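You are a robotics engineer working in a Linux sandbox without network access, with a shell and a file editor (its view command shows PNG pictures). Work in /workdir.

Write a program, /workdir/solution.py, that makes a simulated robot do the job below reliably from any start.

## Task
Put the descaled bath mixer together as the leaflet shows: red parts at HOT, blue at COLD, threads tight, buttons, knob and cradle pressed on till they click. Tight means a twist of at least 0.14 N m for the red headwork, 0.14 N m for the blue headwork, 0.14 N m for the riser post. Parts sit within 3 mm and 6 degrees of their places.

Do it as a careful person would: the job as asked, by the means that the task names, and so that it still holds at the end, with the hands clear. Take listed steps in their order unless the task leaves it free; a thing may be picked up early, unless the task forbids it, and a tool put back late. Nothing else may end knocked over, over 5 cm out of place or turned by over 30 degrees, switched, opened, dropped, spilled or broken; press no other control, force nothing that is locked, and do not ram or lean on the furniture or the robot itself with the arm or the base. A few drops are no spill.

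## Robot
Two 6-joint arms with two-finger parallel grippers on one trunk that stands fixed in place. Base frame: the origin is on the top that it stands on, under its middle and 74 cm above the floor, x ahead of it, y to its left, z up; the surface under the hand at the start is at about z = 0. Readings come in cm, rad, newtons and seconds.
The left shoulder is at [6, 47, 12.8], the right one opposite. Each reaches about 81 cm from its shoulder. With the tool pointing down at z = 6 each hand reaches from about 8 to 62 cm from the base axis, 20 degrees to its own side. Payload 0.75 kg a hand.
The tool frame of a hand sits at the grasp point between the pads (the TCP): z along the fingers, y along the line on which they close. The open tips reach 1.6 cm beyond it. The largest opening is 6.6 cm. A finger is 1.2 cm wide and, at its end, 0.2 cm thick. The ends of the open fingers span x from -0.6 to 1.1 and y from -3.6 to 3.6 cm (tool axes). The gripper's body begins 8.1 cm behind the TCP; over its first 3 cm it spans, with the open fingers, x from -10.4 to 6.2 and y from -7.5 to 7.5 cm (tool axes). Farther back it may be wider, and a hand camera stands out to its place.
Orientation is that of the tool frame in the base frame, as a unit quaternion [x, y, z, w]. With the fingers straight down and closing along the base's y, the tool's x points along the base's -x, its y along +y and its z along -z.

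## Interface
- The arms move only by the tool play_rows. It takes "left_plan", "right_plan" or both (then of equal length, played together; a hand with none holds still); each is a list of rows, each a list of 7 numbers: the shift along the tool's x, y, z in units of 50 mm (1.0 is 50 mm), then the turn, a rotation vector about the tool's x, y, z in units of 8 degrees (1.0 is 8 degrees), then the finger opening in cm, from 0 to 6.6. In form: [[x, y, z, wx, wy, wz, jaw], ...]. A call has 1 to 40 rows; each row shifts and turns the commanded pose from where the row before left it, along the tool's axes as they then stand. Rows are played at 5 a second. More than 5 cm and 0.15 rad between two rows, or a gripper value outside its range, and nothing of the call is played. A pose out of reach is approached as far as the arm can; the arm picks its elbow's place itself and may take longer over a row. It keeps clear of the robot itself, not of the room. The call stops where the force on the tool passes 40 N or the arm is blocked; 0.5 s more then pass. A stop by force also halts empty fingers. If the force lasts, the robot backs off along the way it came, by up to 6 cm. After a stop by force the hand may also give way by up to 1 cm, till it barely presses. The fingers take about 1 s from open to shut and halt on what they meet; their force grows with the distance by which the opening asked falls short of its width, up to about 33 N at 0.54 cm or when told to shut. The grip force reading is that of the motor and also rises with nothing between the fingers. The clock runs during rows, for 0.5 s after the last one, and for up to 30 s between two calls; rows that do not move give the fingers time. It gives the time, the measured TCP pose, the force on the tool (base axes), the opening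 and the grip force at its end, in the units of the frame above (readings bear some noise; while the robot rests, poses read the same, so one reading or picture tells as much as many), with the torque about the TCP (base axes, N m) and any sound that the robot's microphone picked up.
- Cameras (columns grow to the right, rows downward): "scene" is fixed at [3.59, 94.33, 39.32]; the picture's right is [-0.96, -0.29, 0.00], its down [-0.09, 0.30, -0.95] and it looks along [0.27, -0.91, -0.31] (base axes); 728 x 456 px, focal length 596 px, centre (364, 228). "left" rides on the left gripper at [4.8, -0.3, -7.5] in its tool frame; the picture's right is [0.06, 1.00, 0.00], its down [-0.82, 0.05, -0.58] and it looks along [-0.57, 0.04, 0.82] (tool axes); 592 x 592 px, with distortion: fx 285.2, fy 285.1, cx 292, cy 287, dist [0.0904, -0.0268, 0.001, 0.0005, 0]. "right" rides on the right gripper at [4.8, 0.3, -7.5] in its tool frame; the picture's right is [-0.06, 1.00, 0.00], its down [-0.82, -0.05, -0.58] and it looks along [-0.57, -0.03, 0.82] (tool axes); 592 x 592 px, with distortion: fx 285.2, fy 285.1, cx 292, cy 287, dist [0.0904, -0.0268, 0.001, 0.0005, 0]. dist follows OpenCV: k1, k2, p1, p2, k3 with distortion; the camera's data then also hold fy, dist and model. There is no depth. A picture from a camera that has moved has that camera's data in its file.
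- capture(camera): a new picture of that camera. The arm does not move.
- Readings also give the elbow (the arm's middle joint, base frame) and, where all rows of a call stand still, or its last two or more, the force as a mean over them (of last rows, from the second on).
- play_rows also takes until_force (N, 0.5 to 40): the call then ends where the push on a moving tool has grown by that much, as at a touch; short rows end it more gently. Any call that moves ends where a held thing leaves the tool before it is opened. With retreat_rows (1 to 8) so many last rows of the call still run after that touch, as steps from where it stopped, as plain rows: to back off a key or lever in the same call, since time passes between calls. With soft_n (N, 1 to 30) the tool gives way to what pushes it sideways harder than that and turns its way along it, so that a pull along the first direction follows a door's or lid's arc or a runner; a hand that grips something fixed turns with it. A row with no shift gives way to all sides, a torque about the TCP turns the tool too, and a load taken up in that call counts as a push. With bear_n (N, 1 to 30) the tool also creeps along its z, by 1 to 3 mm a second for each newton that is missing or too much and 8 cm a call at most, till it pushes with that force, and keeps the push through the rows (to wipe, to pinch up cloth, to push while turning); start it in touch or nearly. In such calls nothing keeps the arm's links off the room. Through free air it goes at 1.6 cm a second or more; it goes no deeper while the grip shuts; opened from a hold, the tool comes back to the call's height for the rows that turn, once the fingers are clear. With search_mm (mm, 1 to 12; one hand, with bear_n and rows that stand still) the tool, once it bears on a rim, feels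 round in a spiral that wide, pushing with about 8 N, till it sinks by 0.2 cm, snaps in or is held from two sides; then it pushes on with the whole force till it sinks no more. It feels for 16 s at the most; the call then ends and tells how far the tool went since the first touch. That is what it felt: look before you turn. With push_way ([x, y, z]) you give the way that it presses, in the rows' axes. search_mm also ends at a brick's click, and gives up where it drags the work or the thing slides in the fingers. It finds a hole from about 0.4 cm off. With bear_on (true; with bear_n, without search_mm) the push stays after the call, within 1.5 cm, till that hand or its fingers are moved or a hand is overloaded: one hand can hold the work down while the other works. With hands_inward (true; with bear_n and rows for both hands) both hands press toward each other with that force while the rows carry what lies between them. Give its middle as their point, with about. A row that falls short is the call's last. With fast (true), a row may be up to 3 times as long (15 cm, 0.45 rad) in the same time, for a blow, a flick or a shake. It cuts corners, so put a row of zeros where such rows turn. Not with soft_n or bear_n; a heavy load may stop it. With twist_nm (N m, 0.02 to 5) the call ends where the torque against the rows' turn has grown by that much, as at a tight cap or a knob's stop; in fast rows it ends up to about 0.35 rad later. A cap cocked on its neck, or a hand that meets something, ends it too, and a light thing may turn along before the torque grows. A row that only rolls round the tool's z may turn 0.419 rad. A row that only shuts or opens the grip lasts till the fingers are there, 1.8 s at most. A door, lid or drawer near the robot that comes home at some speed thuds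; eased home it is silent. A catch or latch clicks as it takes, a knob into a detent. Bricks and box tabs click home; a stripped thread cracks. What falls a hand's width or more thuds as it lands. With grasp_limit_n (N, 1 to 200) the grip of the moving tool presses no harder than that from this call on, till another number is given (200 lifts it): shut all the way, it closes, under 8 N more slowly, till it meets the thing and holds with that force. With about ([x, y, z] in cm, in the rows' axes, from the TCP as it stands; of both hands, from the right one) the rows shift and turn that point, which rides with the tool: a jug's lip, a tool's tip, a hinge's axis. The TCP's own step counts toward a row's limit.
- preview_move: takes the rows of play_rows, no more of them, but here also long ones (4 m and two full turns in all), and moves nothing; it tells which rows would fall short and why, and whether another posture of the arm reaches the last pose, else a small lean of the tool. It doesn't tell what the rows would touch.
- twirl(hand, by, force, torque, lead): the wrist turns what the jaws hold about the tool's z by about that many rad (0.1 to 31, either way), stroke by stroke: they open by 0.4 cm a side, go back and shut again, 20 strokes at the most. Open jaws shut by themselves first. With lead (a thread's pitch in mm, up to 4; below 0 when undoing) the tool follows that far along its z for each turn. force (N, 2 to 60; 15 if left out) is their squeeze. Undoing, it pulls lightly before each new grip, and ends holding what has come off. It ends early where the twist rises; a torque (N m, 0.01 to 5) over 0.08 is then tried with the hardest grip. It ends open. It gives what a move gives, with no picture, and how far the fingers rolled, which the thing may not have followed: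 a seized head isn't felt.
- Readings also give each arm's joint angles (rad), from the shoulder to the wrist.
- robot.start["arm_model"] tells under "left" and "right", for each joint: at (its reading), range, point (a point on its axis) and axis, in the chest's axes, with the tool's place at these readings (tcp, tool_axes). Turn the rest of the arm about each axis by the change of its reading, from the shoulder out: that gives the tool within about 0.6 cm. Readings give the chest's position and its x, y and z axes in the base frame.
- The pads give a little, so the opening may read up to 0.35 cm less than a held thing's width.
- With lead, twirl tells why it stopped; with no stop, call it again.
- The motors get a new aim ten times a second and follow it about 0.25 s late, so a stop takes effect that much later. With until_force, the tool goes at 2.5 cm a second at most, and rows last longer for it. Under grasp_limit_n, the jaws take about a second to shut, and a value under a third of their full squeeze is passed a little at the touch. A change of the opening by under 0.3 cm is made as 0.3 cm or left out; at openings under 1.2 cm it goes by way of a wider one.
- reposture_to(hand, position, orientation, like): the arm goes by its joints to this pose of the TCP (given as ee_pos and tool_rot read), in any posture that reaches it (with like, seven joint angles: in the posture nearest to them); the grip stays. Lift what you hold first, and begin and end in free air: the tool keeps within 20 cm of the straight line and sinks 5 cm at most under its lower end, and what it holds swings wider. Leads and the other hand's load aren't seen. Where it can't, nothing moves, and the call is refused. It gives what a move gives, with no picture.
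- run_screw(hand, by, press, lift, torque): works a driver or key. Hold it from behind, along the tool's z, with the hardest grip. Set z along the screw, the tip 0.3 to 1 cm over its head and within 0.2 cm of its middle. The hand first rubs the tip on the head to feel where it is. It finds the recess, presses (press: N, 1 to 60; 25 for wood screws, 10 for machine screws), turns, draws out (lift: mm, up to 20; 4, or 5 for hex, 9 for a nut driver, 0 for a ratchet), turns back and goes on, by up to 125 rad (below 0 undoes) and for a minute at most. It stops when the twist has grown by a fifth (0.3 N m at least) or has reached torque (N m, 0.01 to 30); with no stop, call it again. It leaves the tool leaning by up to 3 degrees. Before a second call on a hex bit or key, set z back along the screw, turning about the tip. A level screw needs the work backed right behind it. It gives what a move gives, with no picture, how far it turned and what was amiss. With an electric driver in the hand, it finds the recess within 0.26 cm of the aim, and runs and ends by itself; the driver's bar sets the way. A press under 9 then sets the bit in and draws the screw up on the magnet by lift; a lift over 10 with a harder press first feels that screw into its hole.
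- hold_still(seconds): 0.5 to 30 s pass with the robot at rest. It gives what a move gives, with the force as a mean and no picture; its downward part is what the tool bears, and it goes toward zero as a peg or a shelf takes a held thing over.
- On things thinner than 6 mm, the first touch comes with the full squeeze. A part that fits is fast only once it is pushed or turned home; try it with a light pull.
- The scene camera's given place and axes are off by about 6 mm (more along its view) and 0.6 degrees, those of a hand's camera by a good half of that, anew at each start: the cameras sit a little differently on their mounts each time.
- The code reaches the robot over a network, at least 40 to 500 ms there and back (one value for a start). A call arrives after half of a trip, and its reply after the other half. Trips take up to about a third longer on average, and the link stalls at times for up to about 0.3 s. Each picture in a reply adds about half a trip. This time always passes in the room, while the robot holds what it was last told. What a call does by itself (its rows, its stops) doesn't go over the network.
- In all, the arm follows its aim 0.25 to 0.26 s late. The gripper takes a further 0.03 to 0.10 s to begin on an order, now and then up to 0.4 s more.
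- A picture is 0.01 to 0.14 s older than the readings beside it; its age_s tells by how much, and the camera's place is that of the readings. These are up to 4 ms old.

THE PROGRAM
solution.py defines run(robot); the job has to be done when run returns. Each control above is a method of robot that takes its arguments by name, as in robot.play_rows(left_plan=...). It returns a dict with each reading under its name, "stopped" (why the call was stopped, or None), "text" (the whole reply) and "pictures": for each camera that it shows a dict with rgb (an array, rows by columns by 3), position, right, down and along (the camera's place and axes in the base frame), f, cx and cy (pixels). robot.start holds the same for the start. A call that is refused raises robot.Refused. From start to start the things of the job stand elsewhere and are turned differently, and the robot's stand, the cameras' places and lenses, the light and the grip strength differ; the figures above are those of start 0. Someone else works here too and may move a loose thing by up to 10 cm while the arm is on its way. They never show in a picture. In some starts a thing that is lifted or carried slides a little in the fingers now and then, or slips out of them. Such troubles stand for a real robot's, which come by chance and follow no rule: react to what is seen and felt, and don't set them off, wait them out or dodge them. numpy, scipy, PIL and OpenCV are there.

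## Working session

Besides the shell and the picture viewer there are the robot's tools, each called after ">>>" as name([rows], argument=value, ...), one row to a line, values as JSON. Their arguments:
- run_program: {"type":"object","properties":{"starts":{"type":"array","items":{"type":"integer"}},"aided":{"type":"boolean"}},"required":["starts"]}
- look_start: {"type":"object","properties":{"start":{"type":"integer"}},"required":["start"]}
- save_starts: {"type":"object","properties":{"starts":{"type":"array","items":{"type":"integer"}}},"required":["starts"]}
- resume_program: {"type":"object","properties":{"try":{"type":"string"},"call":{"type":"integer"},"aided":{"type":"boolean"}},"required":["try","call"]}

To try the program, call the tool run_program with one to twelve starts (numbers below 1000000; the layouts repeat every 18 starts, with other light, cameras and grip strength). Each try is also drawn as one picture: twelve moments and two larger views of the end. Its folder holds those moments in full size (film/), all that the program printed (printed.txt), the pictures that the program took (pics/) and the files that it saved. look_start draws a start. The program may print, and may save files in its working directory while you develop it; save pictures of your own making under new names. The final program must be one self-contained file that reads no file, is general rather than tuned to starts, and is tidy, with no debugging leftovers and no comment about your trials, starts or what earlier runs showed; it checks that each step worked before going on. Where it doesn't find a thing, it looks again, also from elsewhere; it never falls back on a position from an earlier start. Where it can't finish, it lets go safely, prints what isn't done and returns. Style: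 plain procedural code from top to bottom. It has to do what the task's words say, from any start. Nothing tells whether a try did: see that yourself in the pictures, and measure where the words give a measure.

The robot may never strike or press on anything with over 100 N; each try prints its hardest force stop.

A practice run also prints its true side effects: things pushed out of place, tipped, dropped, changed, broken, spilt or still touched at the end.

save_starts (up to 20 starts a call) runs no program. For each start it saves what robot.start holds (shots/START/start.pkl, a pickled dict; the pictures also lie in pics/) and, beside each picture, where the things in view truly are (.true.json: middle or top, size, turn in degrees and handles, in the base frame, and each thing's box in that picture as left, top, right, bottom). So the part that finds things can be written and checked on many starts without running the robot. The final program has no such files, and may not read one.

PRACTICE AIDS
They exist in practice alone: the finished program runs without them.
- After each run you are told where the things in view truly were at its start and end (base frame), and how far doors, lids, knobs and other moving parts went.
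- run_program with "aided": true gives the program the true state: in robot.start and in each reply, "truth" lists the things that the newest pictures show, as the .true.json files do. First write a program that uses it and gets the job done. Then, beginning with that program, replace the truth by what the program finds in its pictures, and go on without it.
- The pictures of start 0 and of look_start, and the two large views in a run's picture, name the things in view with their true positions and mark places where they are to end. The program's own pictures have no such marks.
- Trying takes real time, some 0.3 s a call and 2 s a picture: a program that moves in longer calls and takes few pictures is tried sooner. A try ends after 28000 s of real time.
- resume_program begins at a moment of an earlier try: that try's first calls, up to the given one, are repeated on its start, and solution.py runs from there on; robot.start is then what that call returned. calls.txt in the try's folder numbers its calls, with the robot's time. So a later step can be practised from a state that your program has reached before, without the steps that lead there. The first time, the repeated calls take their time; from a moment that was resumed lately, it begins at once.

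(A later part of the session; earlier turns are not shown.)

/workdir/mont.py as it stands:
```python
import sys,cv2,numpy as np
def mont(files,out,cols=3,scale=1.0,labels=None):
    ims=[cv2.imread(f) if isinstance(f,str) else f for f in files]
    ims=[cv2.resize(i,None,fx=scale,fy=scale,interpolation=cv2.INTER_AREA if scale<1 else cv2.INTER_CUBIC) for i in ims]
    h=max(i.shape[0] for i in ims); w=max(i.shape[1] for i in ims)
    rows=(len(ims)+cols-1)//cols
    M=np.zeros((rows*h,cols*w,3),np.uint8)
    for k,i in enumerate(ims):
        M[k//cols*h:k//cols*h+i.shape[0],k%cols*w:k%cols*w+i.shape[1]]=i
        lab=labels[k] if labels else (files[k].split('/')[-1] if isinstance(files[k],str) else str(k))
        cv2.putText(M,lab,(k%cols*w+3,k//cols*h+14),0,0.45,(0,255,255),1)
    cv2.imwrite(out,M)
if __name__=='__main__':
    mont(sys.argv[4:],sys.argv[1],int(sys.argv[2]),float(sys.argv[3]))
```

```bash
cd /workdir && cat src/p6_find.py devhook.py build.py lib.py t_plan.py
```

```text
# ---------------------------------------------------------------- finding things
# Colours are taken relative to the table's, as log red/green, log blue/green and log brightness.
# For each stuff: their means, their spreads and their correlations.

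COLOURS = (((0.16, -0.57, -0.52), (0.134, 0.358, 0.45), (-0.85, -0.92, 0.78)),
           ((-0.05, 0.17, -0.19), (0.045, 0.056, 0.33), (-0.79, -0.45, 0.21)),
           ((1.01, 0.06, -0.63), (0.397, 0.102, 0.39), (-0.29, -0.82, 0.59)),
           ((-0.55, 0.76, -0.58), (0.252, 0.189, 0.35), (-0.81, 0.20, -0.58)),
           ((-0.08, 0.18, 0.26), (0.037, 0.049, 0.17), (-0.86, -0.73, 0.73)),
           ((0.01, -0.01, -0.05), (0.039, 0.048, 0.19), (-0.83, -0.71, 0.67)),
           ((0.24, -0.10, -0.75), (0.045, 0.055, 0.26), (-0.85, -0.53, 0.47)),
           ((-0.02, 0.16, -2.22), (0.123, 0.150, 0.81), (-0.67, -0.08, -0.10)))
GROUND = BORE
CELL = 0.4
TABLE = vec(4, -58), vec(58, 58)

# For each kind of thing: its shape, how often it repeats round its axis (0: round), the tilts at which it rests.
KINDS = {
    "pegged mat": (pegged_mat_shape(), 1, (0,)),
    "blocked mat": (blocked_mat_shape(), 1, (0,)),
    "mixer": (mixer_shape(), 1, (0,)),
    "piston": (piston_shape(), 0, (0, 90)),
    "jumper": (jumper_shape(), 0, (0, 104)),
    "red headwork": (headwork_shape(RED), 6, (0, 90, 100)),
    "blue headwork": (headwork_shape(BLUE), 6, (0, 90, 100)),
    "shroud": (shroud_shape(), 0, (0, 20, 96, 180)),
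    "handle": (handle_shape(), 4, (0, 180)),
    "knob": (knob_shape(), 0, (0, 90, 180)),
    "red button": (button_shape(RED), 0, (0, 90, 180)),
    "blue button": (button_shape(BLUE), 0, (0, 90, 180)),
    "riser": (riser_shape(), 0, (0, 96)),
    "cradle": (cradle_shape(), 2, (0, 75, 180)),
    "handset": (handset_shape(), 1, (0, 60, -60))}
SLABS = ("pegged mat", "blocked mat", "mixer")
THINGS = []


def new_thing(kind, pose):
    return {"kind": kind, "shape": KINDS[kind][0], "pose": pose}


def points_of(thing):
    return carry(thing["pose"], thing["shape"]["centres"])


def middle_of(thing):
    points = points_of(thing)
    return (points.min(0) + points.max(0)) / 2


def ground_height(points, margin=0.0):
    """The height of the table, mat or board under each point."""
    height = np.zeros(points.shape[:-1])
    for thing in THINGS:
        if thing["kind"] in SLABS:
            slab = thing["shape"]["quads"][thing["shape"]["slab"]].reshape(-1, 3)
            p = local(thing["pose"], points)[..., :2]
            inside = ((p > slab.min(0)[:2] - margin) & (p < slab.max(0)[:2] + margin)).all(-1)
            height = np.maximum(height, inside * slab[:, 2].max())
    return height


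def find_leaflet():
    """Stands a wall where most of the points seen high over the table lie in one leaning plane."""
    cloud = JOB["cloud"][(JOB["cloud"][:, 2] > 3) & (norm(JOB["cloud"]) < 90)]
    if len(cloud) < 20:
        return
    a, b, c = cloud[np.random.default_rng(0).integers(len(cloud), size=(3, 500))]
    normals = unit(np.cross(b - a, c - a))
    on = (abs(normals @ cloud.T - (normals * a).sum(1, keepdims=True)) < 0.4) & (abs(normals[:, 2:] - 0.45) < 0.4)
    sheet = cloud[on[on.sum(1).argmax()]]
    if len(sheet) < 20:
        return
    normal = np.linalg.svd(sheet - sheet.mean(0))[2][2]
    normal *= np.sign(normal[2])
    R = rot_z(np.arctan2(-normal[1], -normal[0]))
    lean = np.arcsin(normal[2])
    low, high = np.percentile(sheet @ R[:, 1], (2, 98)) + vec(-5, 5)
    wall = moved(block((0, low, 0), (0.5, high, 29), WHITE, 0.5), (np.zeros(3), rot_y(lean)))
    shape = joined(wall, block((0.5, low, 0), (18, high, 1), WHITE, 0.5))
    THINGS.append({"kind": "leaflet", "shape": shape, "pose": (-R[:, 0] * (sheet.mean(0) @ normal) / np.cos(lean), R)})


def tints(rgb):
    return np.log(rgb + np.float32(6)) @ np.float32([[1, 0, 1 / 3], [-1, -1, 1 / 3], [0, 1, 1 / 3]])


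def learn_table_colour(hand, views):
    grid = np.mgrid[16:42, -50:51, 0:1].reshape(3, -1).T
    seen = []
    for view in views:
        pixels = project(view, local(view["camera"], grid))[0]
        seen.append(tints(pick(view["rgb"], pixels[pick(clear_pixels(view), pixels)])))
    seen = np.vstack(seen)
    ARM[hand]["wood"] = np.median(seen[seen[:, 2] > np.median(seen[:, 2])], 0)


def chances(view):
    """For each pixel of the halved picture, how well it goes with each stuff and with the ground."""
    if "chances" not in view:
        colours = tints(cv2.pyrDown(view["rgb"])) - ARM[view["hand"]]["wood"]
        odds = []
        for mean, spread, (ab, ac, bc) in COLOURS:
            cov = np.array([[1, ab, ac], [ab, 1, bc], [ac, bc, 1]]) * np.outer(spread, spread)
            miss = (colours - np.float32(mean)) @ np.float32(np.linalg.cholesky(np.linalg.inv(cov)))
            odds.append((1 + (miss ** 2).sum(-1) / 5) ** -4 / np.sqrt(np.linalg.det(cov)))
        p = np.dstack(odds + [odds[WOOD] + odds[MAT]]) / sum(odds)[..., None]
        p[..., CHROME] += 0.7 * p[..., WHITE]
        p[..., WHITE] += 0.3 * p[..., CHROME]
        view["chances"] = np.uint8(255 * np.minimum(p, 1))
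    return view["chances"]


def gather_evidence(views, low, high):
    """For each cell of a box over the table, the chances of each stuff, as a mean over the pictures."""
    axes = [np.arange(a, b, CELL, dtype=np.float32) for a, b in zip(low, high)]
    plane = np.dstack(np.meshgrid(*axes, [0], indexing="ij"))
    volume = np.zeros((32,) + plane.shape[:2] + (GROUND + 1,), np.uint8)
    for level in range(len(volume)):
        total, count = np.zeros(volume.shape[1:], np.float32), np.full(plane.shape[:2], 0.1, np.float32)
        for view in views:
            seen = local(view["camera"], plane + UP * level * CELL)
            pixels = project(view, seen)[0]
            weight = np.float32(pick(clear_pixels(view), pixels) * np.minimum(1, (27 / norm(seen)) ** 4))
            total += weight[..., None] * cv2.remap(chances(view), np.float32(pixels / 2), None, cv2.INTER_LINEAR)
            count += weight
        volume[level] = total / count[..., None]
    return volume, plane


def telling(shape, R):
    """How much the colour of each quad tells; steep chrome mirrors the table."""
    level = shape["normals"] @ R[2] > 0.5
    return np.where(level, vec(1, 1, 1, 1, 1, 0, 1, 1, 0)[shape["stuff"]], vec(1, 0.2, 1, 1, 1, 0, 1, 0, 0)[shape["stuff"]])


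def sample(weights, count):
    return np.searchsorted(np.cumsum(weights) / weights.sum(), (np.arange(count) + 0.5) / count)


def template(shape, R):
    """For a shape resting in this turn: its origin, and the cells (level, x, y, stuff) on it and round it."""
    points, normals = shape["centres"] @ R.T, shape["normals"] @ R.T
    origin = -np.r_[(points.min(0) + points.max(0))[:2] / 2, (shape["quads"] @ R[2]).min()]
    stuff, up = shape["stuff"], normals[:, 2]
    weights = shape["areas"] * telling(shape, R) * np.maximum(up + 0.3, 0) * shape["open"]
    body = sample(weights / np.sqrt(np.bincount(stuff, weights) + 0.1)[stuff], 120)
    outer = shape["open"] & (up > -0.5) & ((up < 0.5) | (stuff != MAT)) & (stuff != WOOD)
    halo = sample(shape["areas"] * outer, 80)
    spots = np.vstack([points[body], points[halo] + 0.8 * normals[halo]]) + origin
    stuff = np.r_[stuff[body], np.full(len(halo), WOOD if MAT in stuff else GROUND)]
    return origin, np.c_[np.int32(np.round(np.maximum(spots[:, 2], 0) / CELL)), np.int32(np.round(spots[:, :2] / CELL)), stuff]


def resting_turns(kind):
    shape, repeats, tilts = KINDS[kind]
    turns = []
    for tilt in tilts:
        R = rot_x(np.radians(tilt))
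        span = 2 * np.pi if tilt % 180 else 2 * np.pi / repeats if repeats else 0
        step = min(0.5, 1.5 / np.ptp(shape["centres"] @ R.T, axis=0)[:2].max())
        yaws = np.arange(-0.7, 0.7, step) if "mat" in kind else np.linspace(0, span, int(span / step) + 1, endpoint=False)
        turns += [rot_z(yaw) @ R for yaw in yaws]
    return np.array(turns)


def likely_poses(kind, volume, plane):
    """Yields, place after place, the poses at which the evidence looks most like this kind of thing."""
    shape = KINDS[kind][0]
    stuffs = [s for s in set(shape["stuff"]) if s not in (WOOD, BORE)]
    levels = 8 + int(shape["centres"][:, 2].max() / CELL)
    signs = cv2.blur(np.float32(volume[:levels, :, :, stuffs].sum(-1).max(0)), (3, 3))
    floor = ground_height(plane)
    known = [thing for thing in THINGS if "mat" not in thing["kind"]]
    if known and kind not in SLABS:
        signs *= solid(known).query(plane + UP * (floor[..., None] + 1), distance_upper_bound=1)[0] > 0.6
    xs, ys = np.nonzero(signs > 50)
    levels = np.int32(floor[xs, ys] / CELL + 0.5)
    turns, steps = resting_turns(kind), np.array(volume.strides)
    templates = [template(shape, R) for R in turns]
    scores = np.zeros((len(turns), len(xs)))
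    for k, (_, cells) in enumerate(templates):
        seen = volume.take((np.c_[levels, xs, ys] @ steps[:3])[:, None] + cells @ steps, mode="clip")
        groups = np.float32(cells[:, 3:] == np.unique(cells[:, 3]))
        scores[k] = np.exp(np.log(seen @ groups / groups.sum(0) / 255 + 0.02) @ groups.mean(0))
    ways = turns[:, :, [2, 0] if KINDS[kind][1] in (1, 2) else [2]]
    while len(xs) and scores.max() > 0:
        best, n = scores.max(), scores.max(0).argmax()
        near = np.hypot(xs - xs[n], ys - ys[n]) * CELL < 2
        here, poses = scores * near, []
        while len(poses) < 5 and here.max() > 0.75 * best:
            k, n = np.unravel_index(here.argmax(), here.shape)
            poses.append((plane[xs[n], ys[n]] + UP * levels[n] * CELL + templates[k][0], turns[k]))
            dbg("likely", kind, poses[-1][0], turns[k][:, 2], here[k, n], level=3)  #DEV
            here[(ways * ways[k]).sum(1).min(1) > 0.95] = 0
        scores[:, near] = 0
        yield poses


def best_views(thing, views, count):
    """The pictures that show the most of a thing."""
    points = points_of(thing)[::9]
    worth = []
    for view in views:
        pixels, depth = project(view, local(view["camera"], points))
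        worth.append(pick(clear_pixels(view), pixels).mean() ** 2 / norm(points.mean(0) - view["camera"][0]))
    return [views[k] for k in np.argsort(worth)[::-1][:count] if worth[k] > 0.1 * max(worth)]


def colour_match(thing, views):
    """How far the pixels that a thing would cover have its colours."""
    shape = thing["shape"]
    stuff, worth = shape["stuff"], telling(shape, thing["pose"][1])
    quads, seen = [np.zeros(0, int)], [np.zeros(0)]
    for view in views:
        image = (draw(view, shape, thing["pose"])[0] * clear_pixels(view))[::2, ::2]
        quads.append(image[image > 0] - 1)
        seen.append(chances(view)[image > 0, stuff[quads[-1]]] / 255)
    quads = np.concatenate(quads)
    counts = np.bincount(stuff[quads], worth[quads], BORE + 1)
    means = np.bincount(stuff[quads], worth[quads] * np.concatenate(seen), BORE + 1) / (counts + 1e-9)
    vague = np.isin(np.arange(BORE + 1), (CHROME, BLACK))
    doubt = np.maximum(1 - means / np.where(vague, 0.4, 0.55), 0) * counts / (counts + np.where(vague, 60, 15))
    return np.prod(1 - 0.8 * doubt)


def settle(thing, views, spread, reaches, count=6):
    """Fits a thing to the pictures and judges how well it matches them."""
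    views = best_views(thing, views, count)
    thing["pose"], edges, thing["cov"] = fit(thing["shape"], thing["pose"], views, spread, reaches)
    colours = 1 if "mat" in thing["kind"] else colour_match(thing, views)
    thing["match"] = edges * colours
    thing["detail"] = edges, colours, len(views)  #DEV
    return thing


def solid(things):
    """A search tree of the things' points that stand above the ground."""
    return cKDTree(np.vstack([points_of(thing)[~thing["shape"]["slab"]] for thing in things]))


def overlap(a, b):
    if (a["kind"] in SLABS) != (b["kind"] in SLABS) and "mixer" not in (a["kind"], b["kind"]):
        return False
    small, large = sorted((a, b), key=lambda thing: thing["shape"]["areas"].sum())
    return np.median(cKDTree(points_of(large)).query(points_of(small)[::5])[0]) < (3 if "mat" in a["kind"] else 0.55)


def find(kinds, views, low, high):
    """Looks for one thing of each kind listed and adds those found to THINGS; gives the kinds not found."""
    volume, plane = gather_evidence(views, low, high)
    wanted, guesses = list(kinds), []

    def accept(thing, least):
        taken = any(overlap(thing, other) for other in THINGS)
        dbg("guess", thing["kind"], middle_of(thing), thing["match"], np.array(thing["detail"]), taken, level=3)  #DEV
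        if thing["kind"] in wanted and thing["match"] > least and not taken:
            wanted.remove(thing["kind"])
            THINGS.append(settle(thing, views, [0.3] * 3 + [0.15] * 3, (0.2, 0.1), 10))

    for kind in sorted(set(kinds), key=lambda kind: (-KINDS[kind][0]["areas"].sum(), kind)):
        tilt = 0.02 if kind in SLABS else 0.25
        for _, poses in zip(range(3 + 2 * kinds.count(kind)), likely_poses(kind, volume, plane)):
            tries = [settle(new_thing(kind, pose), views, [0.6] * 3 + [tilt, tilt, 0.2], (0.7, 0.35, 0.15), 5) for pose in poses]
            guesses.append(max(tries, key=lambda thing: thing["match"]))
            accept(guesses[-1], 0.6)
            if kind not in wanted:
                break
    for thing in sorted(guesses, key=lambda thing: -thing["match"]):
        accept(thing, 0.42)
    return wanted


def level_world(views):
    """Corrects the calibrated frame so that the mats and the board lie at height zero."""
    feet = np.vstack([carry(thing["pose"], vec((-7, 0, 0), (7, 0, 0))) for thing in THINGS if thing["kind"] in SLABS])
    firm = np.vstack([np.c_[feet[:, :2], np.ones(len(feet))], 5 * EYE[:2]])
    a, b, c = np.linalg.lstsq(firm, np.r_[feet[:, 2], 0, 0], rcond=None)[0]
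    dbg("level", a, b, c, feet[:, 2] - firm[:-2] @ vec(a, b, c))  #DEV
    JOB["level"] = -c * UP, swing(unit(vec(-a, -b, 1)), UP)
    for thing in THINGS:
        thing["pose"] = chain(JOB["level"], thing["pose"])
    for view in views:
        view["camera"] = chain(JOB["level"], view["camera"])
    JOB["cloud"] = carry(JOB["level"], JOB["cloud"])
"""dev: wraps the robot so that every call and reply is recorded; dbg() goes to dbg.txt"""
import pickle,time,os,cv2,numpy as np
T0=time.time(); REC=[]; LAST={'t':0.0,'n':0,'truth':None}
def dbg(*a,level=1):
    with np.printoptions(precision=2,suppress=True,linewidth=220):
        s=' '.join(('%.3g'%x if isinstance(x,(float,np.floating)) else str(x)) for x in a)
    with open('dbg.txt','a') as f: f.write(('  ' if level>1 else '')+'[%d %.0fs] '%(LAST['n'],LAST['t'])+s+'\n')
def keep(name,k,r):
    d={a:b for a,b in r.items() if a!='pictures'}; d['pictures']={}
    for c,p in r.get('pictures',{}).items():
        f='im%04d_%s.png'%(LAST['n'],c[0]); cv2.imwrite(f,p['rgb'][:,:,::-1]); d['pictures'][c]=dict({a:b for a,b in p.items() if a!='rgb'},file=f)
    LAST['t']=r.get('time',LAST['t']); LAST['truth']=r.get('truth',LAST['truth'])
    with open('rec.pkl','ab') as f: pickle.dump((LAST['n'],name,k,d,time.time()-T0),f)
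def stash(kind,**k):
    with open('stash.pkl','ab') as f: pickle.dump((LAST['n'],kind,k),f)
class Wrap:
    def __init__(s,robot): s.r=robot; s.start=robot.start; s.Refused=robot.Refused; keep('start',{},robot.start)
    def __getattr__(s,name):
        def f(**k):
            r=getattr(s.r,name)(**k); LAST['n']+=1; keep(name,k,r); return r
        return f
"""build.py [main.py]  -> dev solution.py ; build.py final -> clean solution.py"""
import sys,glob,re
src=''.join(open(f).read() for f in sorted(glob.glob('/workdir/src/p*.py')))
if sys.argv[1:]==['final']:
    out=''.join(l for l in src.splitlines(True) if not l.rstrip().endswith('#DEV'))
else:
    main=open(sys.argv[1]).read() if len(sys.argv)>1 else ''
    out=("import os,sys\nos.environ['OMP_NUM_THREADS']=os.environ['OPENBLAS_NUM_THREADS']='1'\nsys.path.insert(0,'/workdir')\nfrom devhook import *\n"+src+'\ncv2.setNumThreads(1)\n'+main+
         "\n_run=run\ndef run(robot):\n    try: _run(Wrap(robot))\n    finally: dbg('END wall',round(time.time()-T0),'cpu',round(time.process_time()))\n")
compile(out,'solution.py','exec'); open('/workdir/solution.py','w').write(out); print('built',len(out.splitlines()),'lines')
"""dev: load the src modules into one namespace, plus helpers for old recordings"""
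import os
os.environ.setdefault('OMP_NUM_THREADS','1'); os.environ.setdefault('OPENBLAS_NUM_THREADS','1')
import glob,pickle,sys,time
def dbg(*a,**k): pass
for _f in sorted(glob.glob('/workdir/src/p*.py')): exec(compile(open(_f).read(),_f,'exec'))
np.set_printoptions(precision=2,suppress=True,linewidth=170); cv2.setNumThreads(1)
from mont import mont
deg=np.degrees; rad=np.radians
if 'clear_pixels' not in globals():
    def clear_pixels(v):
        m=ARM[v['hand']]['inside'].astype(np.uint8)
        cv2.fillPoly(m,[np.array([[0,235],[205,205],[205,250],[60,592],[0,592]]),np.array([[592,235],[378,205],[378,250],[510,592],[592,592]])],0); return m>0
def load_old(run):
    st=pickle.load(open(f'/workdir/shots/{run.split("start")[1]}/start.pkl','rb')); read_arm_model(st)
    for h in HANDS: read_camera(h,st); ARM[h].pop('mount_seen',None)
    V=[]; prev={}
    for d in pickle.load(open(f'/workdir/runs/{run}/log.pkl','rb')):
        h=d['h']
        if d['kind']=='play':
            q=solve(h,read_pose(h,d))
            if h in prev: ARM[h]['play']=np.clip(ARM[h]['play']+(q-prev[h])/0.004,-1,1)
            prev[h]=q
        else:
            pic=dict(d['cam'],rgb=cv2.imread(f'/workdir/runs/{run}/'+d['file'])[:,:,::-1].copy())
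            v=make_view(h,pic,6.6); v['thing']=d.get('thing'); v['truth']=d.get('truth'); v['name']=run[4:]+' '+d['file'][2:5]; V.append(v)
    return V
def load_cal(run):
    V=load_old(run); cal,cams=pickle.load(open(f'/workdir/runs/{run}/cal.pkl','rb'))
    for h in HANDS: ARM[h]['cal']=cal[h]
    for v,c in zip(V,cams): v['camera']=c
    return V
def records(run):
    out=[]
    with open(f'/workdir/runs/{run}/rec.pkl','rb') as f:
        while True:
            try: out.append(pickle.load(f))
            except EOFError: return out
def stashes(run):
    out=[]
    with open(f'/workdir/runs/{run}/stash.pkl','rb') as f:
        while True:
            try: out.append(pickle.load(f))
            except EOFError: return out
def with_rgb(run,d):
    d=dict(d,pictures={c:dict(p,rgb=cv2.imread(f'/workdir/runs/{run}/'+p['file'])[:,:,::-1].copy()) for c,p in d['pictures'].items()}); return d
def boot(run):
    R=records(run); st=with_rgb(run,R[0][3]); read_arm_model(st)
    for h in HANDS: ARM[h].pop('mount_seen',None); ARM[h].pop('q',None); read_camera(h,st)
    return R
def load_views(run,tags=None):
    R={r[0]:r for r in boot(run)}; V=[]
    for n,kind,k in stashes(run):
        if kind=='view' and (tags is None or k['tag'] in tags):
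            h=k['hand']; ARM[h]['play']=k['play']; v=make_view(h,with_rgb(run,R[n][3])['pictures'][h],k['jaw'])
            v.update(tag=k['tag'],n=n,name=run[4:]+' %d'%n,meta=k); V.append(v)
    return V
def bgr(v): return v['rgb'][:,:,::-1].copy()
import json
def truth(s):
    out=[]
    for f in glob.glob(f'/workdir/shots/{int(s)%18}/pics/*.true.json'):
        d=json.load(open(f)); d=d['things'] if isinstance(d,dict) else d
        for t in d:
            if not any(t['name']==o['name'] and t.get('centre')==o.get('centre') for o in out): out.append(t)
    return out
def overlay(v,shape,pose,out=400,pad=1.25,col=(0,255,0),more=()):
    u=project(v,local(v['camera'],carry(pose,shape['centres'])))[0]; c=(u.min(0)+u.max(0))/2; h=min(np.ptp(u,axis=0).max()*pad/2+4,330); s=out/2/h
    M=np.array([[s,0,out/2-s*c[0]],[0,s,out/2-s*c[1]]]); im=cv2.warpAffine(bgr(v),M,(out,out),flags=cv2.INTER_CUBIC)
    for sh,po,cl in [(shape,pose,col)]*any(col)+list(more):
        e,m,a,l=outline_points(v,sh,po)
        for p in m@M[:,:2].T+M[:,2]: cv2.circle(im,tuple(np.int32(p*16).tolist()),14,cl,-1,cv2.LINE_AA,4)
    return im

def load_any(run,fresh=False):
    """calibrated views of any run (cached)"""
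    old=int(run[:3])<7
    V=load_old(run) if old else load_views(run,['survey'])
    f=f'/workdir/runs/{run}/cal3.pkl'
    if fresh or not os.path.exists(f):
        calibrate(V); pickle.dump(({h:ARM[h]['cal'] for h in HANDS},[v['camera'] for v in V],JOB['cloud']),open(f,'wb'))
    cal,cams,JOB['cloud']=pickle.load(open(f,'rb'))
    for h in HANDS: ARM[h]['cal']=cal[h]
    for v,c in zip(V,cams): v['camera']=c
    return V
from lib import *
import lib
def world(s):
    run='007_start%d'%s; JOB['level']=ORIGIN; V=load_any(run); f=f'runs/{run}/things.pkl'; THINGS.clear()
    for h in HANDS: learn_table_colour(h,[v for v in V if v['hand']==h])
    if not os.path.exists(f):
        find(list(SLABS),V,*TABLE); level_world(V); find_leaflet(); find([x[0] for x in STEPS],V,*TABLE)
        for t in THINGS: stand_upright(t)
        pickle.dump((THINGS,JOB['level']),open(f,'wb'))
    T,JOB['level']=pickle.load(open(f,'rb')); THINGS[:]=T
    for t in THINGS:
        if t['kind'] in KINDS: t['shape']=KINDS[t['kind']][0]
if __name__=='__main__':
  for s in map(int,sys.argv[1:]):
    world(s); out=[]; t0=time.time()
    for step in STEPS:
        goal=goal_of(step); plans=[]
        for thing in THINGS:
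            if thing['kind']==step[0]: o=pick_options(thing); plans.append((direct_plan(thing,goal,o),thing,o))
        plan,thing,o=min(plans,key=lambda a:a[0][0]); txt='%s %.1f'%(step[0].replace('headwork','hw').replace('button','bt'),plan[0])
        if plan[0]<np.inf: txt+=' %s%d'%(plan[1][0],round(deg(np.arcsin(plan[2][1][2,0]))))
        if plan[0]>5:
            t1=time.time(); r=relay_plan(thing,goal,o); txt+=' RELAY(%d) %.1f %.0fs'%(len(o),r[0],time.time()-t1)
        out.append(txt); THINGS[:]=[x for x in THINGS if x is not thing]
        if step[3]!='drop': mixer()['shape']=joined(mixer()['shape'],moved(thing['shape'],(vec(*step[1]),EYE)))
    print(s,'%.0fs'%(time.time()-t0),' | '.join(out),flush=True)
```

```bash
cd /workdir && python3 build.py m_dev.py && python3 -c "import solution" && echo ok
```

```text
built 1717 lines
ok
```

>>> run_program(starts=[5,9,11,3,0,2], aided=true)

```text
start 5: the program ran to its end; ended at 890 s after 466 calls; force stops 0; side effects: none; picture: runs/009_start5/film.png
truly, at the start (base frame, cm): bath mixer body middle [33.0, 1.3, 4.6], turned -95.0 degrees; washer jumper middle [26.0, 37.7, 2.3], turned -26.0 degrees; bell shroud middle [34.9, 39.0, 2.4], turned -179.0 degrees; washer jumper middle [34.3, 33.3, 2.3], turned -47.0 degrees; bell shroud middle [35.7, 27.6, 2.4], turned -95.0 degrees; diverter piston middle [41.2, 19.9, 2.4], turned 96.0 degrees; cross handle middle [24.7, -21.1, 1.8], turned -95.0 degrees; cross handle middle [18.2, -33.5, 1.1], turned -65.0 degrees; shower handset middle [38.0, -29.8, 3.4], turned -95.0 degrees; red headwork middle [40.8, 37.3, 2.1], turned -23.0 degrees; red index button middle [22.8, 22.0, 0.7], turned 101.0 degrees; blue headwork middle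 [26.0, 31.3, 2.1], turned -142.0 degrees; blue index button middle [22.5, 12.7, 0.7], turned 72.0 degrees; diverter knob middle [32.9, 22.2, 1.9], turned -95.0 degrees; riser post middle [33.1, -16.2, 2.6], turned -41.0 degrees; handset cradle middle [30.2, -34.1, 3.1], turned -95.0 degrees
truly, at the end (base frame, cm): bath mixer body middle [32.5, 2.1, 4.6], turned -96.0 degrees; bell shroud middle [43.6, -13.8, 1.6], turned 17.0 degrees; bell shroud middle [35.8, 10.8, 10.2], turned -116.0 degrees; diverter piston middle [40.4, 26.7, 2.4], turned 95.0 degrees; cross handle middle [35.8, 10.8, 12.8], turned -5.0 degrees; cross handle middle [28.5, -3.2, 3.2], turned 27.0 degrees; shower handset middle [31.2, 5.0, 6.4], turned -82.0 degrees; red index button middle [35.8, 10.8, 14.6], turned 63.0 degrees; blue headwork middle [19.7, 0.9, 1.3], turned -75.0 degrees; diverter knob middle [29.3, 2.4, 9.3], turned -74.0 degrees; riser post middle [32.3, -15.6, 2.6], turned 142.0 degrees; handset cradle middle [38.2, -1.1, 3.9], turned -99.0 degrees; shower parts board middle [30.3, -28.6, 2.2], turned -95.0 degrees; valve parts board middle [35.2, 29.2, 1.0], turned -95.0 degrees; yellow t-shirt middle [52.0, -43.5, 3.1], its own corners (two of the hem, then the upper outer ends) [[48.8, -44.4, 0.9], [51.3, -45.3, 0.1], [57.2, -52.6, 0.1], [50.1, -33.4, 0.2]], the middle of its top edge [56.6, -42.2, 0.2], 22% lying open
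Not done: piston
Not done: riser

start 9: the program ran to its end; ended at 893 s after 419 calls; force stops 1, the hardest at 40 N; side effects: none; picture: runs/009_start9/film.png
truly, at the start (base frame, cm): bath mixer body middle [30.3, 2.1, 4.6], turned -85.0 degrees; washer jumper middle [36.3, 31.6, 2.3], turned -98.0 degrees; bell shroud middle [17.4, 37.1, 2.4], turned -29.0 degrees; washer jumper middle [23.3, 37.1, 2.3], turned -65.0 degrees; bell shroud middle [25.8, 21.9, 2.4], turned -87.0 degrees; diverter piston middle [29.1, 30.0, 2.4], turned -69.0 degrees; cross handle middle [24.2, -21.5, 1.8], turned 13.0 degrees; cross handle middle [25.2, -30.1, 1.8], turned 2.0 degrees; shower handset middle [40.5, -27.7, 3.4], turned -85.0 degrees; red headwork middle [37.8, 37.6, 2.1], turned -18.0 degrees; red index button middle [20.5, 26.8, 1.5], turned -85.0 degrees; blue headwork middle [37.0, 24.2, 2.1], turned -166.0 degrees; blue index button middle [20.2, 21.7, 1.5], turned -31.0 degrees; diverter knob middle [31.8, 17.5, 1.0], turned -167.0 degrees; riser post middle [33.0, -16.6, 1.7], turned -33.0 degrees; handset cradle middle [33.5, -33.3, 3.1], turned -85.0 degrees
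truly, at the end (base frame, cm): bath mixer body middle [31.9, 1.0, 4.6], turned -79.0 degrees; washer jumper middle [35.6, -7.6, 8.6], turned 68.0 degrees; bell shroud middle [17.2, 37.0, 2.4], turned -26.0 degrees; washer jumper middle [41.2, 13.3, 1.5], turned 47.0 degrees; bell shroud middle [22.7, 14.8, 1.8], turned 83.0 degrees; diverter piston middle [34.1, 1.5, 8.8], turned -97.0 degrees; cross handle middle [30.5, -5.6, 3.2], turned 147.0 degrees; cross handle middle [32.0, 10.6, 9.4], turned 110.0 degrees; shower handset middle [41.3, 1.1, 4.9], turned -81.0 degrees; red headwork middle [38.0, 37.5, 2.1], turned -17.0 degrees; red index button middle [25.5, 24.2, 1.5], turned -81.0 degrees; blue headwork middle [30.9, -1.2, 3.2], turned 81.0 degrees; blue index button middle [34.8, -4.7, 3.3], turned -2.0 degrees; diverter knob middle [21.2, 0.8, 1.1], turned 133.0 degrees; riser post middle [33.2, -17.9, 1.9], turned -110.0 degrees; handset cradle middle [41.0, -2.5, 3.1], turned -103.0 degrees
Not done: red headwork
Not done: red button
Not done: riser

start 11: the program ran to its end; ended at 1188 s after 474 calls; force stops 0; side effects: mx cradle is still touched; picture: runs/009_start11/film.png
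truly, at the start (base frame, cm): bath mixer body middle [25.8, 0.8, 4.6], turned -90.0 degrees; washer jumper middle [30.5, 36.8, 2.3], turned 128.0 degrees; bell shroud middle [24.2, 40.5, 2.0], turned 26.0 degrees; washer jumper middle [29.1, 29.9, 2.3], turned 138.0 degrees; bell shroud middle [41.3, 31.9, 2.4], turned 98.0 degrees; diverter piston middle [35.3, 20.6, 2.4], turned -121.0 degrees; cross handle middle [20.7, -24.5, 1.8], turned -91.0 degrees; shower handset middle [35.6, -29.9, 3.4], turned -96.0 degrees; red headwork middle [35.8, 39.5, 2.1], turned 127.0 degrees; red index button middle [24.9, 28.8, 1.5], turned 110.0 degrees; blue headwork middle [40.3, 21.3, 2.1], turned -140.0 degrees; blue index button middle [23.8, 19.2, 1.1], turned 121.0 degrees; diverter knob middle [32.0, 22.2, 1.9], turned -96.0 degrees; riser post middle [29.2, -23.3, 2.1], turned 95.0 degrees; handset cradle middle [27.6, -34.0, 3.1], turned -96.0 degrees; bath mixer leaflet middle [53.5, -8.1, 13.3], turned -94.0 degrees
truly, at the end (base frame, cm): bath mixer body middle [27.5, 1.9, 4.6], turned -80.0 degrees; washer jumper middle [28.2, 11.2, 8.4], turned 19.0 degrees; bell shroud middle [31.3, -6.6, 10.1], turned 160.0 degrees; washer jumper middle [36.1, 23.8, 2.3], turned 137.0 degrees; bell shroud middle [16.8, 0.0, 1.8], turned -91.0 degrees; cross handle middle [31.4, -6.6, 12.6], turned -179.0 degrees; cross handle middle [26.6, 18.0, 1.0], turned 46.0 degrees; shower handset middle [39.5, -24.1, 2.0], turned -78.0 degrees; red headwork middle [37.2, 2.0, 1.0], turned 46.0 degrees; red index button middle [25.0, 14.4, 2.9], turned -22.0 degrees; blue index button middle [31.3, -6.6, 14.3], turned 111.0 degrees; diverter knob middle [24.2, 1.3, 9.3], turned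 -74.0 degrees; riser post middle [29.7, 2.3, 13.6], turned -168.0 degrees; handset cradle middle [21.4, -44.7, 21.7], turned -110.0 degrees; shower parts board middle [28.0, -28.6, 2.2], turned -96.0 degrees; valve parts board middle [34.5, 29.5, 1.0], turned -98.0 degrees
Not done: jumper

start 3: the program ran to its end; ended at 1253 s after 493 calls; force stops 4, the hardest at 44 N; side effects: none; picture: runs/009_start3/film.png
truly, at the start (base frame, cm): bath mixer body middle [35.4, 1.7, 4.6], turned 105.0 degrees; washer jumper middle [12.2, 32.2, 1.7], turned 80.0 degrees; bell shroud middle [24.4, 35.1, 2.4], turned -75.0 degrees; washer jumper middle [28.1, 39.8, 2.3], turned 44.0 degrees; bell shroud middle [26.2, 28.3, 2.4], turned -75.0 degrees; diverter piston middle [32.4, 25.6, 2.4], turned -109.0 degrees; cross handle middle [32.5, -22.5, 1.8], turned -79.0 degrees; cross handle middle [34.1, -30.8, 1.8], turned -79.0 degrees; shower handset middle [47.7, -27.2, 3.4], turned -79.0 degrees; red headwork middle [17.9, 34.8, 2.1], turned -54.0 degrees; red index button middle [16.0, 25.7, 1.5], turned 135.0 degrees; blue headwork middle [33.1, 33.7, 1.8], turned -36.0 degrees; blue index button middle [20.2, 3.0, 0.7], turned -40.0 degrees; diverter knob middle [25.4, 22.2, 1.9], turned -75.0 degrees; riser post middle [39.1, -22.2, 6.2], turned -79.0 degrees; handset cradle middle [41.3, -33.5, 3.1], turned -79.0 degrees
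truly, at the end (base frame, cm): bath mixer body middle [35.3, 1.5, 4.6], turned 104.0 degrees; bell shroud middle [35.2, -7.8, 10.4], turned 91.0 degrees; bell shroud middle [30.7, 9.4, 10.1], turned -95.0 degrees; cross handle middle [30.5, 9.6, 12.6], turned 10.0 degrees; cross handle middle [35.2, -7.9, 12.9], turned -86.0 degrees; shower handset middle [33.3, -0.3, 20.0], turned 104.0 degrees; red index button middle [35.2, -7.8, 14.8], turned -25.0 degrees; blue headwork middle [34.2, 7.4, 3.5], turned 10.0 degrees; blue index button middle [30.4, 9.4, 14.3], turned -39.0 degrees; diverter knob middle [38.5, 2.2, 9.3], turned 50.0 degrees; riser post middle [33.0, 0.9, 13.7], turned -10.0 degrees; valve parts board middle [25.2, 29.6, 1.0], turned -75.0 degrees; orange towel middle [46.1, 50.0, 2.5], its own corners [[44.3, 57.9, 0.5], [37.1, 45.7, 1.5], [56.1, 47.5, 0.3], [41.3, 55.0, 5.4]], 24% lying open; shower parts board middle [40.1, -28.2, 2.2], turned -79.0 degrees

start 0: the program ran to its end; ended at 1316 s after 521 calls; force stops 0; side effects: none; picture: runs/009_start0/film.png
truly, at the start (base frame, cm): bath mixer body middle [33.8, 4.1, 4.6], turned -94.0 degrees; washer jumper middle [31.7, 36.3, 2.3], turned -176.0 degrees; bell shroud middle [47.2, 42.3, 2.0], turned -56.0 degrees; washer jumper middle [36.9, 40.8, 2.3], turned -4.0 degrees; bell shroud middle [42.0, 20.7, 2.2], turned 9.0 degrees; diverter piston middle [31.2, 25.8, 2.4], turned -102.0 degrees; cross handle middle [23.8, -20.8, 1.8], turned -172.0 degrees; cross handle middle [21.1, -31.8, 1.8], turned -76.0 degrees; shower handset middle [39.0, -26.5, 3.4], turned -94.0 degrees; red headwork middle [25.4, 43.2, 1.1], turned 128.0 degrees; red index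 button middle [26.2, 30.5, 1.5], turned 33.0 degrees; blue headwork middle [47.1, 34.9, 2.1], turned -26.0 degrees; blue index button middle [22.2, 12.6, 0.7], turned -145.0 degrees; diverter knob middle [35.9, 24.3, 1.9], turned 179.0 degrees; riser post middle [32.0, -19.4, 6.2], turned -94.0 degrees; handset cradle middle [31.2, -30.9, 3.1], turned -94.0 degrees
truly, at the end (base frame, cm): bath mixer body middle [33.4, 4.3, 4.6], turned -95.0 degrees; washer jumper middle [34.7, -5.5, 8.5], turned 130.0 degrees; bell shroud middle [36.5, 12.8, 10.1], turned -157.0 degrees; cross handle middle [36.4, 12.7, 12.6], turned 175.0 degrees; shower handset middle [35.9, 5.3, 19.9], turned -93.0 degrees; red headwork middle [29.6, 9.0, 3.2], turned 79.0 degrees; red index button middle [36.1, 12.7, 14.3], turned 22.0 degrees; blue headwork middle [20.3, -7.5, 1.3], turned 42.0 degrees; diverter knob middle [36.5, 30.5, 1.9], turned 175.0 degrees; riser post middle [35.7, 4.1, 13.6], turned 138.0 degrees; handset cradle middle [35.7, 4.1, 20.1], turned 87.0 degrees; valve parts board middle [35.7, 32.0, 1.0], turned -94.0 degrees; shower parts board middle [31.3, -25.5, 2.2], turned -95.0 degrees; yellow t-shirt middle [53.5, -40.5, 3.1], its own corners (two of the hem, then the upper outer ends) [[50.2, -41.4, 0.9], [52.7, -42.3, 0.1], [58.7, -49.5, 0.1], [51.4, -30.4, 0.2]], the middle of its top edge [57.9, -39.2, 0.2], 22% lying open
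Not done: knob

start 2: the program ran to its end; ended at 1285 s after 479 calls; force stops 2, the hardest at 40 N; side effects: none; picture: runs/009_start2/film.png
truly, at the start (base frame, cm): bath mixer body middle [27.8, -1.1, 4.6], turned 117.0 degrees; washer jumper middle [10.0, 22.6, 0.6], turned -71.0 degrees; bell shroud middle [20.6, 33.4, 2.4], turned -147.0 degrees; washer jumper middle [16.1, 25.6, 2.3], turned -76.0 degrees; bell shroud middle [23.4, 23.9, 2.4], turned 115.0 degrees; diverter piston middle [28.5, 35.2, 2.4], turned 140.0 degrees; cross handle middle [28.4, -25.8, 1.8], turned 162.0 degrees; cross handle middle [30.9, -39.4, 1.8], turned 155.0 degrees; shower handset middle [45.9, -29.8, 3.4], turned -76.0 degrees; red headwork middle [33.3, 33.6, 1.3], turned 40.0 degrees; red index button middle [13.7, 19.5, 1.1], turned -45.0 degrees; blue headwork middle [31.7, 25.5, 4.2], turned -76.0 degrees; blue index button middle [16.2, 14.4, 1.5], turned 90.0 degrees; diverter knob middle [24.1, 17.6, 1.9], turned -76.0 degrees; riser post middle [37.0, -25.3, 6.2], turned -76.0 degrees; handset cradle middle [39.9, -36.4, 3.1], turned -76.0 degrees
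truly, at the end (base frame, cm): bath mixer body middle [27.7, -1.6, 4.6], turned 117.0 degrees; bell shroud middle [41.1, -13.3, 1.8], turned -82.0 degrees; washer jumper middle [29.8, -10.6, 8.4], turned 94.0 degrees; bell shroud middle [21.4, 5.3, 10.1], turned 103.0 degrees; diverter piston middle [25.6, -2.6, 8.8], turned 111.0 degrees; cross handle middle [21.3, 5.3, 12.6], turned -64.0 degrees; cross handle middle [32.8, -7.6, 3.2], turned 68.0 degrees; shower handset middle [26.4, -3.9, 19.9], turned 117.0 degrees; red headwork middle [39.0, -22.0, 1.8], turned -122.0 degrees; red index button middle [31.6, -5.1, 2.9], turned 1.0 degrees; blue headwork middle [7.6, -1.3, 1.0], turned -72.0 degrees; blue index button middle [21.4, 5.4, 14.3], turned -134.0 degrees; diverter knob middle [30.7, -0.1, 9.3], turned -6.0 degrees; riser post middle [25.7, -2.6, 13.6], turned -63.0 degrees; handset cradle middle [25.7, -2.6, 20.1], turned 117.0 degrees; valve parts board middle [23.9, 25.1, 1.0], turned -75.0 degrees
```

```bash
cd /workdir && grep -v "^  " runs/009_start3/dbg.txt | cut -c1-200 | head -130
```

```text
[1 4s] SAYS right joints allow a turn about the tool's z of: [2.967, -2.967]
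[2 6s] SAYS left joints allow a turn about the tool's z of: [3.84, -2.094]
[4 10s] SAYS left joints allow a turn about the tool's z of: [2.269, -3.665]
[6 14s] SAYS left joints allow a turn about the tool's z of: [3.316, -2.618]
[8 17s] SAYS left joints allow a turn about the tool's z of: [2.269, -3.665]
[10 21s] SAYS left joints allow a turn about the tool's z of: [3.84, -2.094]
[12 25s] SAYS left joints allow a turn about the tool's z of: [5.76, -0.349]
[14 28s] SAYS left joints allow a turn about the tool's z of: [5.236, -0.698]
[16 31s] SAYS left joints allow a turn about the tool's z of: [4.189, -1.745]
[18 35s] SAYS left joints allow a turn about the tool's z of: [2.793, -3.142]
[20 40s] SAYS left joints allow a turn about the tool's z of: [2.967, -2.967]
[21 41s] SAYS right joints allow a turn about the tool's z of: [2.094, -3.84]
[23 45s] SAYS right joints allow a turn about the tool's z of: [3.665, -2.269]
[25 49s] SAYS right joints allow a turn about the tool's z of: [2.618, -3.316]
[27 52s] SAYS right joints allow a turn about the tool's z of: [3.665, -2.269]
[29 56s] SAYS right joints allow a turn about the tool's z of: [2.094, -3.84]
[31 61s] SAYS right joints allow a turn about the tool's z of: [0.349, -5.76]
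[33 63s] SAYS right joints allow a turn about the tool's z of: [0.698, -5.236]
[35 67s] SAYS right joints allow a turn about the tool's z of: [1.745, -4.189]
[37 70s] SAYS right joints allow a turn about the tool's z of: [3.142, -2.793]
[38 70s] fingers left [ 0.03 -0.1   0.1 ] [ 0.07 -0.11 -0.03] 0.796
[38 70s] fingers right [-0.14  0.05 -0.22] [-0.03 -0.08  0.05] 0.794
[38 70s] support [203  83 207 106 100  86 109 269 190 110 104 138 144  97  73  92 198 216]
[38 70s] level 0.00278 0.000651 0.00435 [ 0.    0.04 -0.03  0.    0.   -0.02]
[38 70s] missing []
[38 70s] PLAN ('piston', (0, 0, 5.9)) direct left 1.33 lean -10 [32.63 25.64  2.4 ]
[39 96s] SAYS right joints allow a turn about the tool's z of: [2.967, -2.967]
[40 99s] SAYS left joints allow a turn about the tool's z of: [3.142, -2.967]
[41 99s] loose piston [0.04 0.03 0.19] [0.72 1.   1.  ]
[42 101s] SAYS left joints allow a turn about the tool's z of: [3.142, -2.967]
[43 103s] SAYS left joints allow a turn about the tool's z of: [3.142, -2.967]
[43 103s] at part [-0.58  0.49 -0.08]
[44 104s] SAYS left joints allow a turn about the tool's z of: [3.142, -2.967]
[44 104s] opening 1.48 32.8
[45 106s] SAYS left joints allow a turn about the tool's z of: [3.142, -2.967]
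[46 110s] SAYS left joints allow a turn about the tool's z of: [2.967, -2.967]
[46 110s] opening 1.48
[47 110s] held [ 1.14 -0.04 -1.97  0.03 -0.11  0.07] [0.76 1.   1.  ]
[47 110s] mixer [ 0.32  0.21 -0.73  0.06  0.08  0.05] 0.69
[48 112s] SAYS left joints allow a turn about the tool's z of: [2.967, -2.967]
[48 112s] bring 4.08 [ 0.5  -1.99  0.98] 0.246 [ 4.2 -6.6  0.4]
[49 112s] held [ 0.16  0.02 -0.09 -0.06  0.27  0.01] [0.75 1.   1.  ]
[49 112s] mixer [-0.16 -0.36 -0.13 -0.06 -0.04 -0.04] 0.666
[50 113s] SAYS left joints allow a turn about the tool's z of: [2.967, -2.967]
[50 113s] bring 3.73 [-0.38  0.26  0.2 ] 0.386 [ 3.6 -7.3  0.4]
[51 114s] SAYS left joints allow a turn about the tool's z of: [2.967, -2.967]
[51 114s] bring 3.48 [-0.12  0.68  0.8 ] 0.14 [ 3.8 -6.   0.5]
[52 116s] SAYS left joints allow a turn about the tool's z of: [2.967, -2.967]
[52 116s] bring 2.83 [ 0.04 -0.17  2.87] 0.317 [-1.3  1.8 14.5]
[53 117s] SAYS left joints allow a turn about the tool's z of: [2.967, -2.967]
[53 117s] bring 2.48 [ 0.35 -0.8   6.26] 0.836 [-3.5  3.4 12.9]
[54 117s] TRUE blocked piston [-0.13 -0.09  8.8 ] tilt 1 yaw 121 mixer [35.4, 1.7, 4.6] 105
[55 118s] SAYS left joints allow a turn about the tool's z of: [2.967, -2.967]
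[56 137s] SAYS left joints allow a turn about the tool's z of: [2.967, -2.967] / the left tool went since the first touch: [-0.1, 0.15, 0.03]
[56 137s] search [-0.24 -0.14 17.34]
[57 137s] TRUE searched piston [0.11 0.05 7.4 ] tilt 2 yaw 117 mixer [35.4, 1.7, 4.6] 105
[58 138s] SAYS left joints allow a turn about the tool's z of: [2.967, -2.967]
[58 138s] bring 1.38 [-0.75  1.47  4.02] 0.487 [ 4.3 -6.4 11.4]
[59 138s] TRUE down piston [0.11 0.05 7.4 ] tilt 2 yaw 117 mixer [35.4, 1.7, 4.6] 105
[60 139s] SAYS left joints allow a turn about the tool's z of: [2.967, -2.967]
[61 141s] SAYS left joints allow a turn about the tool's z of: [2.967, -2.967]
[62 142s] SAYS left joints allow a turn about the tool's z of: [2.967, -2.967]
[63 143s] SAYS left joints allow a turn about the tool's z of: [2.967, -2.967]
[64 143s] TRUE free piston [-0.01 -0.02  7.2 ] tilt 0 yaw 124 mixer [35.4, 1.7, 4.6] 105
[64 143s] PLAN ('jumper', (-9, 0, 5.0)) direct left 2.16 lean 29 [12.78 32.35  1.46]
[65 153s] SAYS left joints allow a turn about the tool's z of: [4.014, -1.92]
[66 153s] loose jumper [ 0.14 -0.    0.11] [0.68 1.   1.  ]
[67 154s] SAYS left hand out of reach, approached as far as the arm can: row 3 (row 3: the arm would meet the robot's body; short by 0.8 cm and 0.017 rad) / left joints allow a turn about the tool's z
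[68 156s] SAYS left joints allow a turn about the tool's z of: [4.189, -1.92]
[68 156s] at part [ 0.14 -0.16  0.2 ]
[69 157s] SAYS left joints allow a turn about the tool's z of: [4.189, -1.92]
[69 157s] opening 0.47 33.3
[70 159s] SAYS left joints allow a turn about the tool's z of: [4.189, -1.92]
[71 164s] SAYS left joints allow a turn about the tool's z of: [5.411, -0.524]
[71 164s] opening 0.47
[72 164s] held [-0.58  0.33 -2.4  -0.21 -5.33 -1.18] [0.74 1.   1.  ]
[72 164s] mixer [-1.28  0.6   0.69  0.28  0.13 -0.25] 0.688
[73 166s] SAYS left joints allow a turn about the tool's z of: [5.236, -0.698]
[73 166s] bring 4.37 [ 2.5  -0.49  2.81] 0.49 [ 1.  -0.3  2. ]
[74 166s] held [ 0.21 -0.03 -0.41  0.04 -0.06  0.13] [0.69 1.   1.  ]
[74 166s] mixer [ 0.91 -0.17  0.44 -0.09 -0.13 -0.07] 0.69
[75 167s] SAYS left joints allow a turn about the tool's z of: [5.236, -0.698]
[75 167s] bring 4.02 [ 0.39  0.3  -0.29] 0.194 [ 0.6 -0.9  2.3]
[76 168s] SAYS left joints allow a turn about the tool's z of: [5.236, -0.698]
[76 168s] bring 3.77 [-0.88 -0.41  0.11] 0.118 [ 0.9 -0.5  1.1]
[77 170s] SAYS left joints allow a turn about the tool's z of: [5.236, -0.698]
[77 170s] bring 3.12 [-0.91 -0.7  -0.41] 0.285 [ 0.2 -0.5  1.3]
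[78 171s] SAYS left joints allow a turn about the tool's z of: [5.236, -0.698]
[78 171s] bring 2.77 [-1.68 -0.46  0.19] 0.189 [ 3.3 -3.6 -1.6]
[79 172s] SAYS left joints allow a turn about the tool's z of: [5.236, -0.698]
[79 172s] bring 2.42 [-1.38 -1.35  0.27] 0.262 [-0.3 -0.3  1.1]
[80 173s] SAYS left joints allow a turn about the tool's z of: [5.236, -0.698]
[80 173s] bring 2.07 [-1.35 -1.2  -0.56] 0.295 [ 1.3 -1.8  1.3]
[81 173s] TRUE down jumper [-9.05  0.23  7.  ] tilt 1 yaw 52 mixer [35.4, 1.7, 4.6] 105
[82 174s] SAYS left joints allow a turn about the tool's z of: [5.236, -0.698]
[83 176s] SAYS left joints allow a turn about the tool's z of: [5.236, -0.698]
[84 177s] SAYS left joints allow a turn about the tool's z of: [5.236, -0.698]
[85 179s] SAYS left joints allow a turn about the tool's z of: [5.236, -0.698]
[86 179s] TRUE free jumper [-9.08  0.13  6.9 ] tilt 0 yaw 52 mixer [35.4, 1.7, 4.6] 105
[86 179s] PLAN ('jumper', (9, 0, 5.0)) direct left 1.77 lean 10 [28.27 39.86  2.3 ]
[87 188s] SAYS left joints allow a turn about the tool's z of: [2.967, -3.142]
[88 188s] loose jumper [ 0.07 -0.07  0.15] [0.74 1.   1.  ]
[89 190s] SAYS left joints allow a turn about the tool's z of: [2.967, -2.967]
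[90 191s] SAYS left joints allow a turn about the tool's z of: [2.967, -2.967]
[90 191s] at part [-0.1   0.61  2.01]
[91 192s] SAYS left joints allow a turn about the tool's z of: [2.967, -3.142]
[91 192s] at part [0.01 0.52 0.8 ]
[92 194s] SAYS left joints allow a turn about the tool's z of: [2.967, -3.142]
[92 194s] opening 0.47 32.9
[93 196s] SAYS left joints allow a turn about the tool's z of: [2.967, -3.142]
[94 200s] SAYS left joints allow a turn about the tool's z of: [1.92, -4.014]
[94 200s] opening 0.47
[95 200s] held [-0.15  0.15 -0.46 -0.37  0.69 -0.55] [0.74 1.   1.  ]
[95 200s] mixer [ 0.01 -1.01 -0.05 -0.31  0.2   0.34] 0.621
[96 202s] SAYS left joints allow a turn about the tool's z of: [1.92, -4.014]
[96 202s] bring 4.37 [-1.34 -1.48  0.48] 0.175 [ 4.1 -6.8  0.5]
[97 202s] held [ 0.05 -0.09 -0.24  0.11 -0.25  0.09] [0.66 1.   1.  ]
[97 202s] mixer [-0.08 -0.2  -0.09 -0.12  0.01 -0.2 ] 0.62
[98 203s] SAYS left joints allow a turn about the tool's z of: [1.92, -4.014]
[98 203s] bring 4.02 [-0.23  0.03 -0.46] 0.119 [ 0.3 -0.6  2.5]
[99 204s] SAYS left joints allow a turn about the tool's z of: [1.92, -4.014]
[99 204s] bring 3.77 [ 0.71 -0.03 -0.3 ] 0.1 [0.4 0.8 2.1]
[100 206s] SAYS left joints allow a turn about the tool's z of: [1.92, -4.014]
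[100 206s] bring 3.12 [ 0.47 -0.59  0.62] 0.128 [-0.5 -1.2  1.8]
[101 207s] SAYS left joints allow a turn about the tool's z of: [1.92, -4.014]
[101 207s] bring 2.77 [ 0.67 -0.26  0.78] 0.126 [ 3.1 -5.3  0.9]
[102 208s] SAYS left joints allow a turn about the tool's z of: [1.92, -4.014]
[102 208s] bring 2.42 [-0.02 -0.52  1.19] 0.105 [ 0.6 -1.4  2.2]
[103 210s] SAYS left joints allow a turn about the tool's z of: [1.92, -4.014]
[103 210s] bring 2.07 [-0.33 -0.14 -0.59] 0.338 [ 0.4 -1.3  7.5]
```

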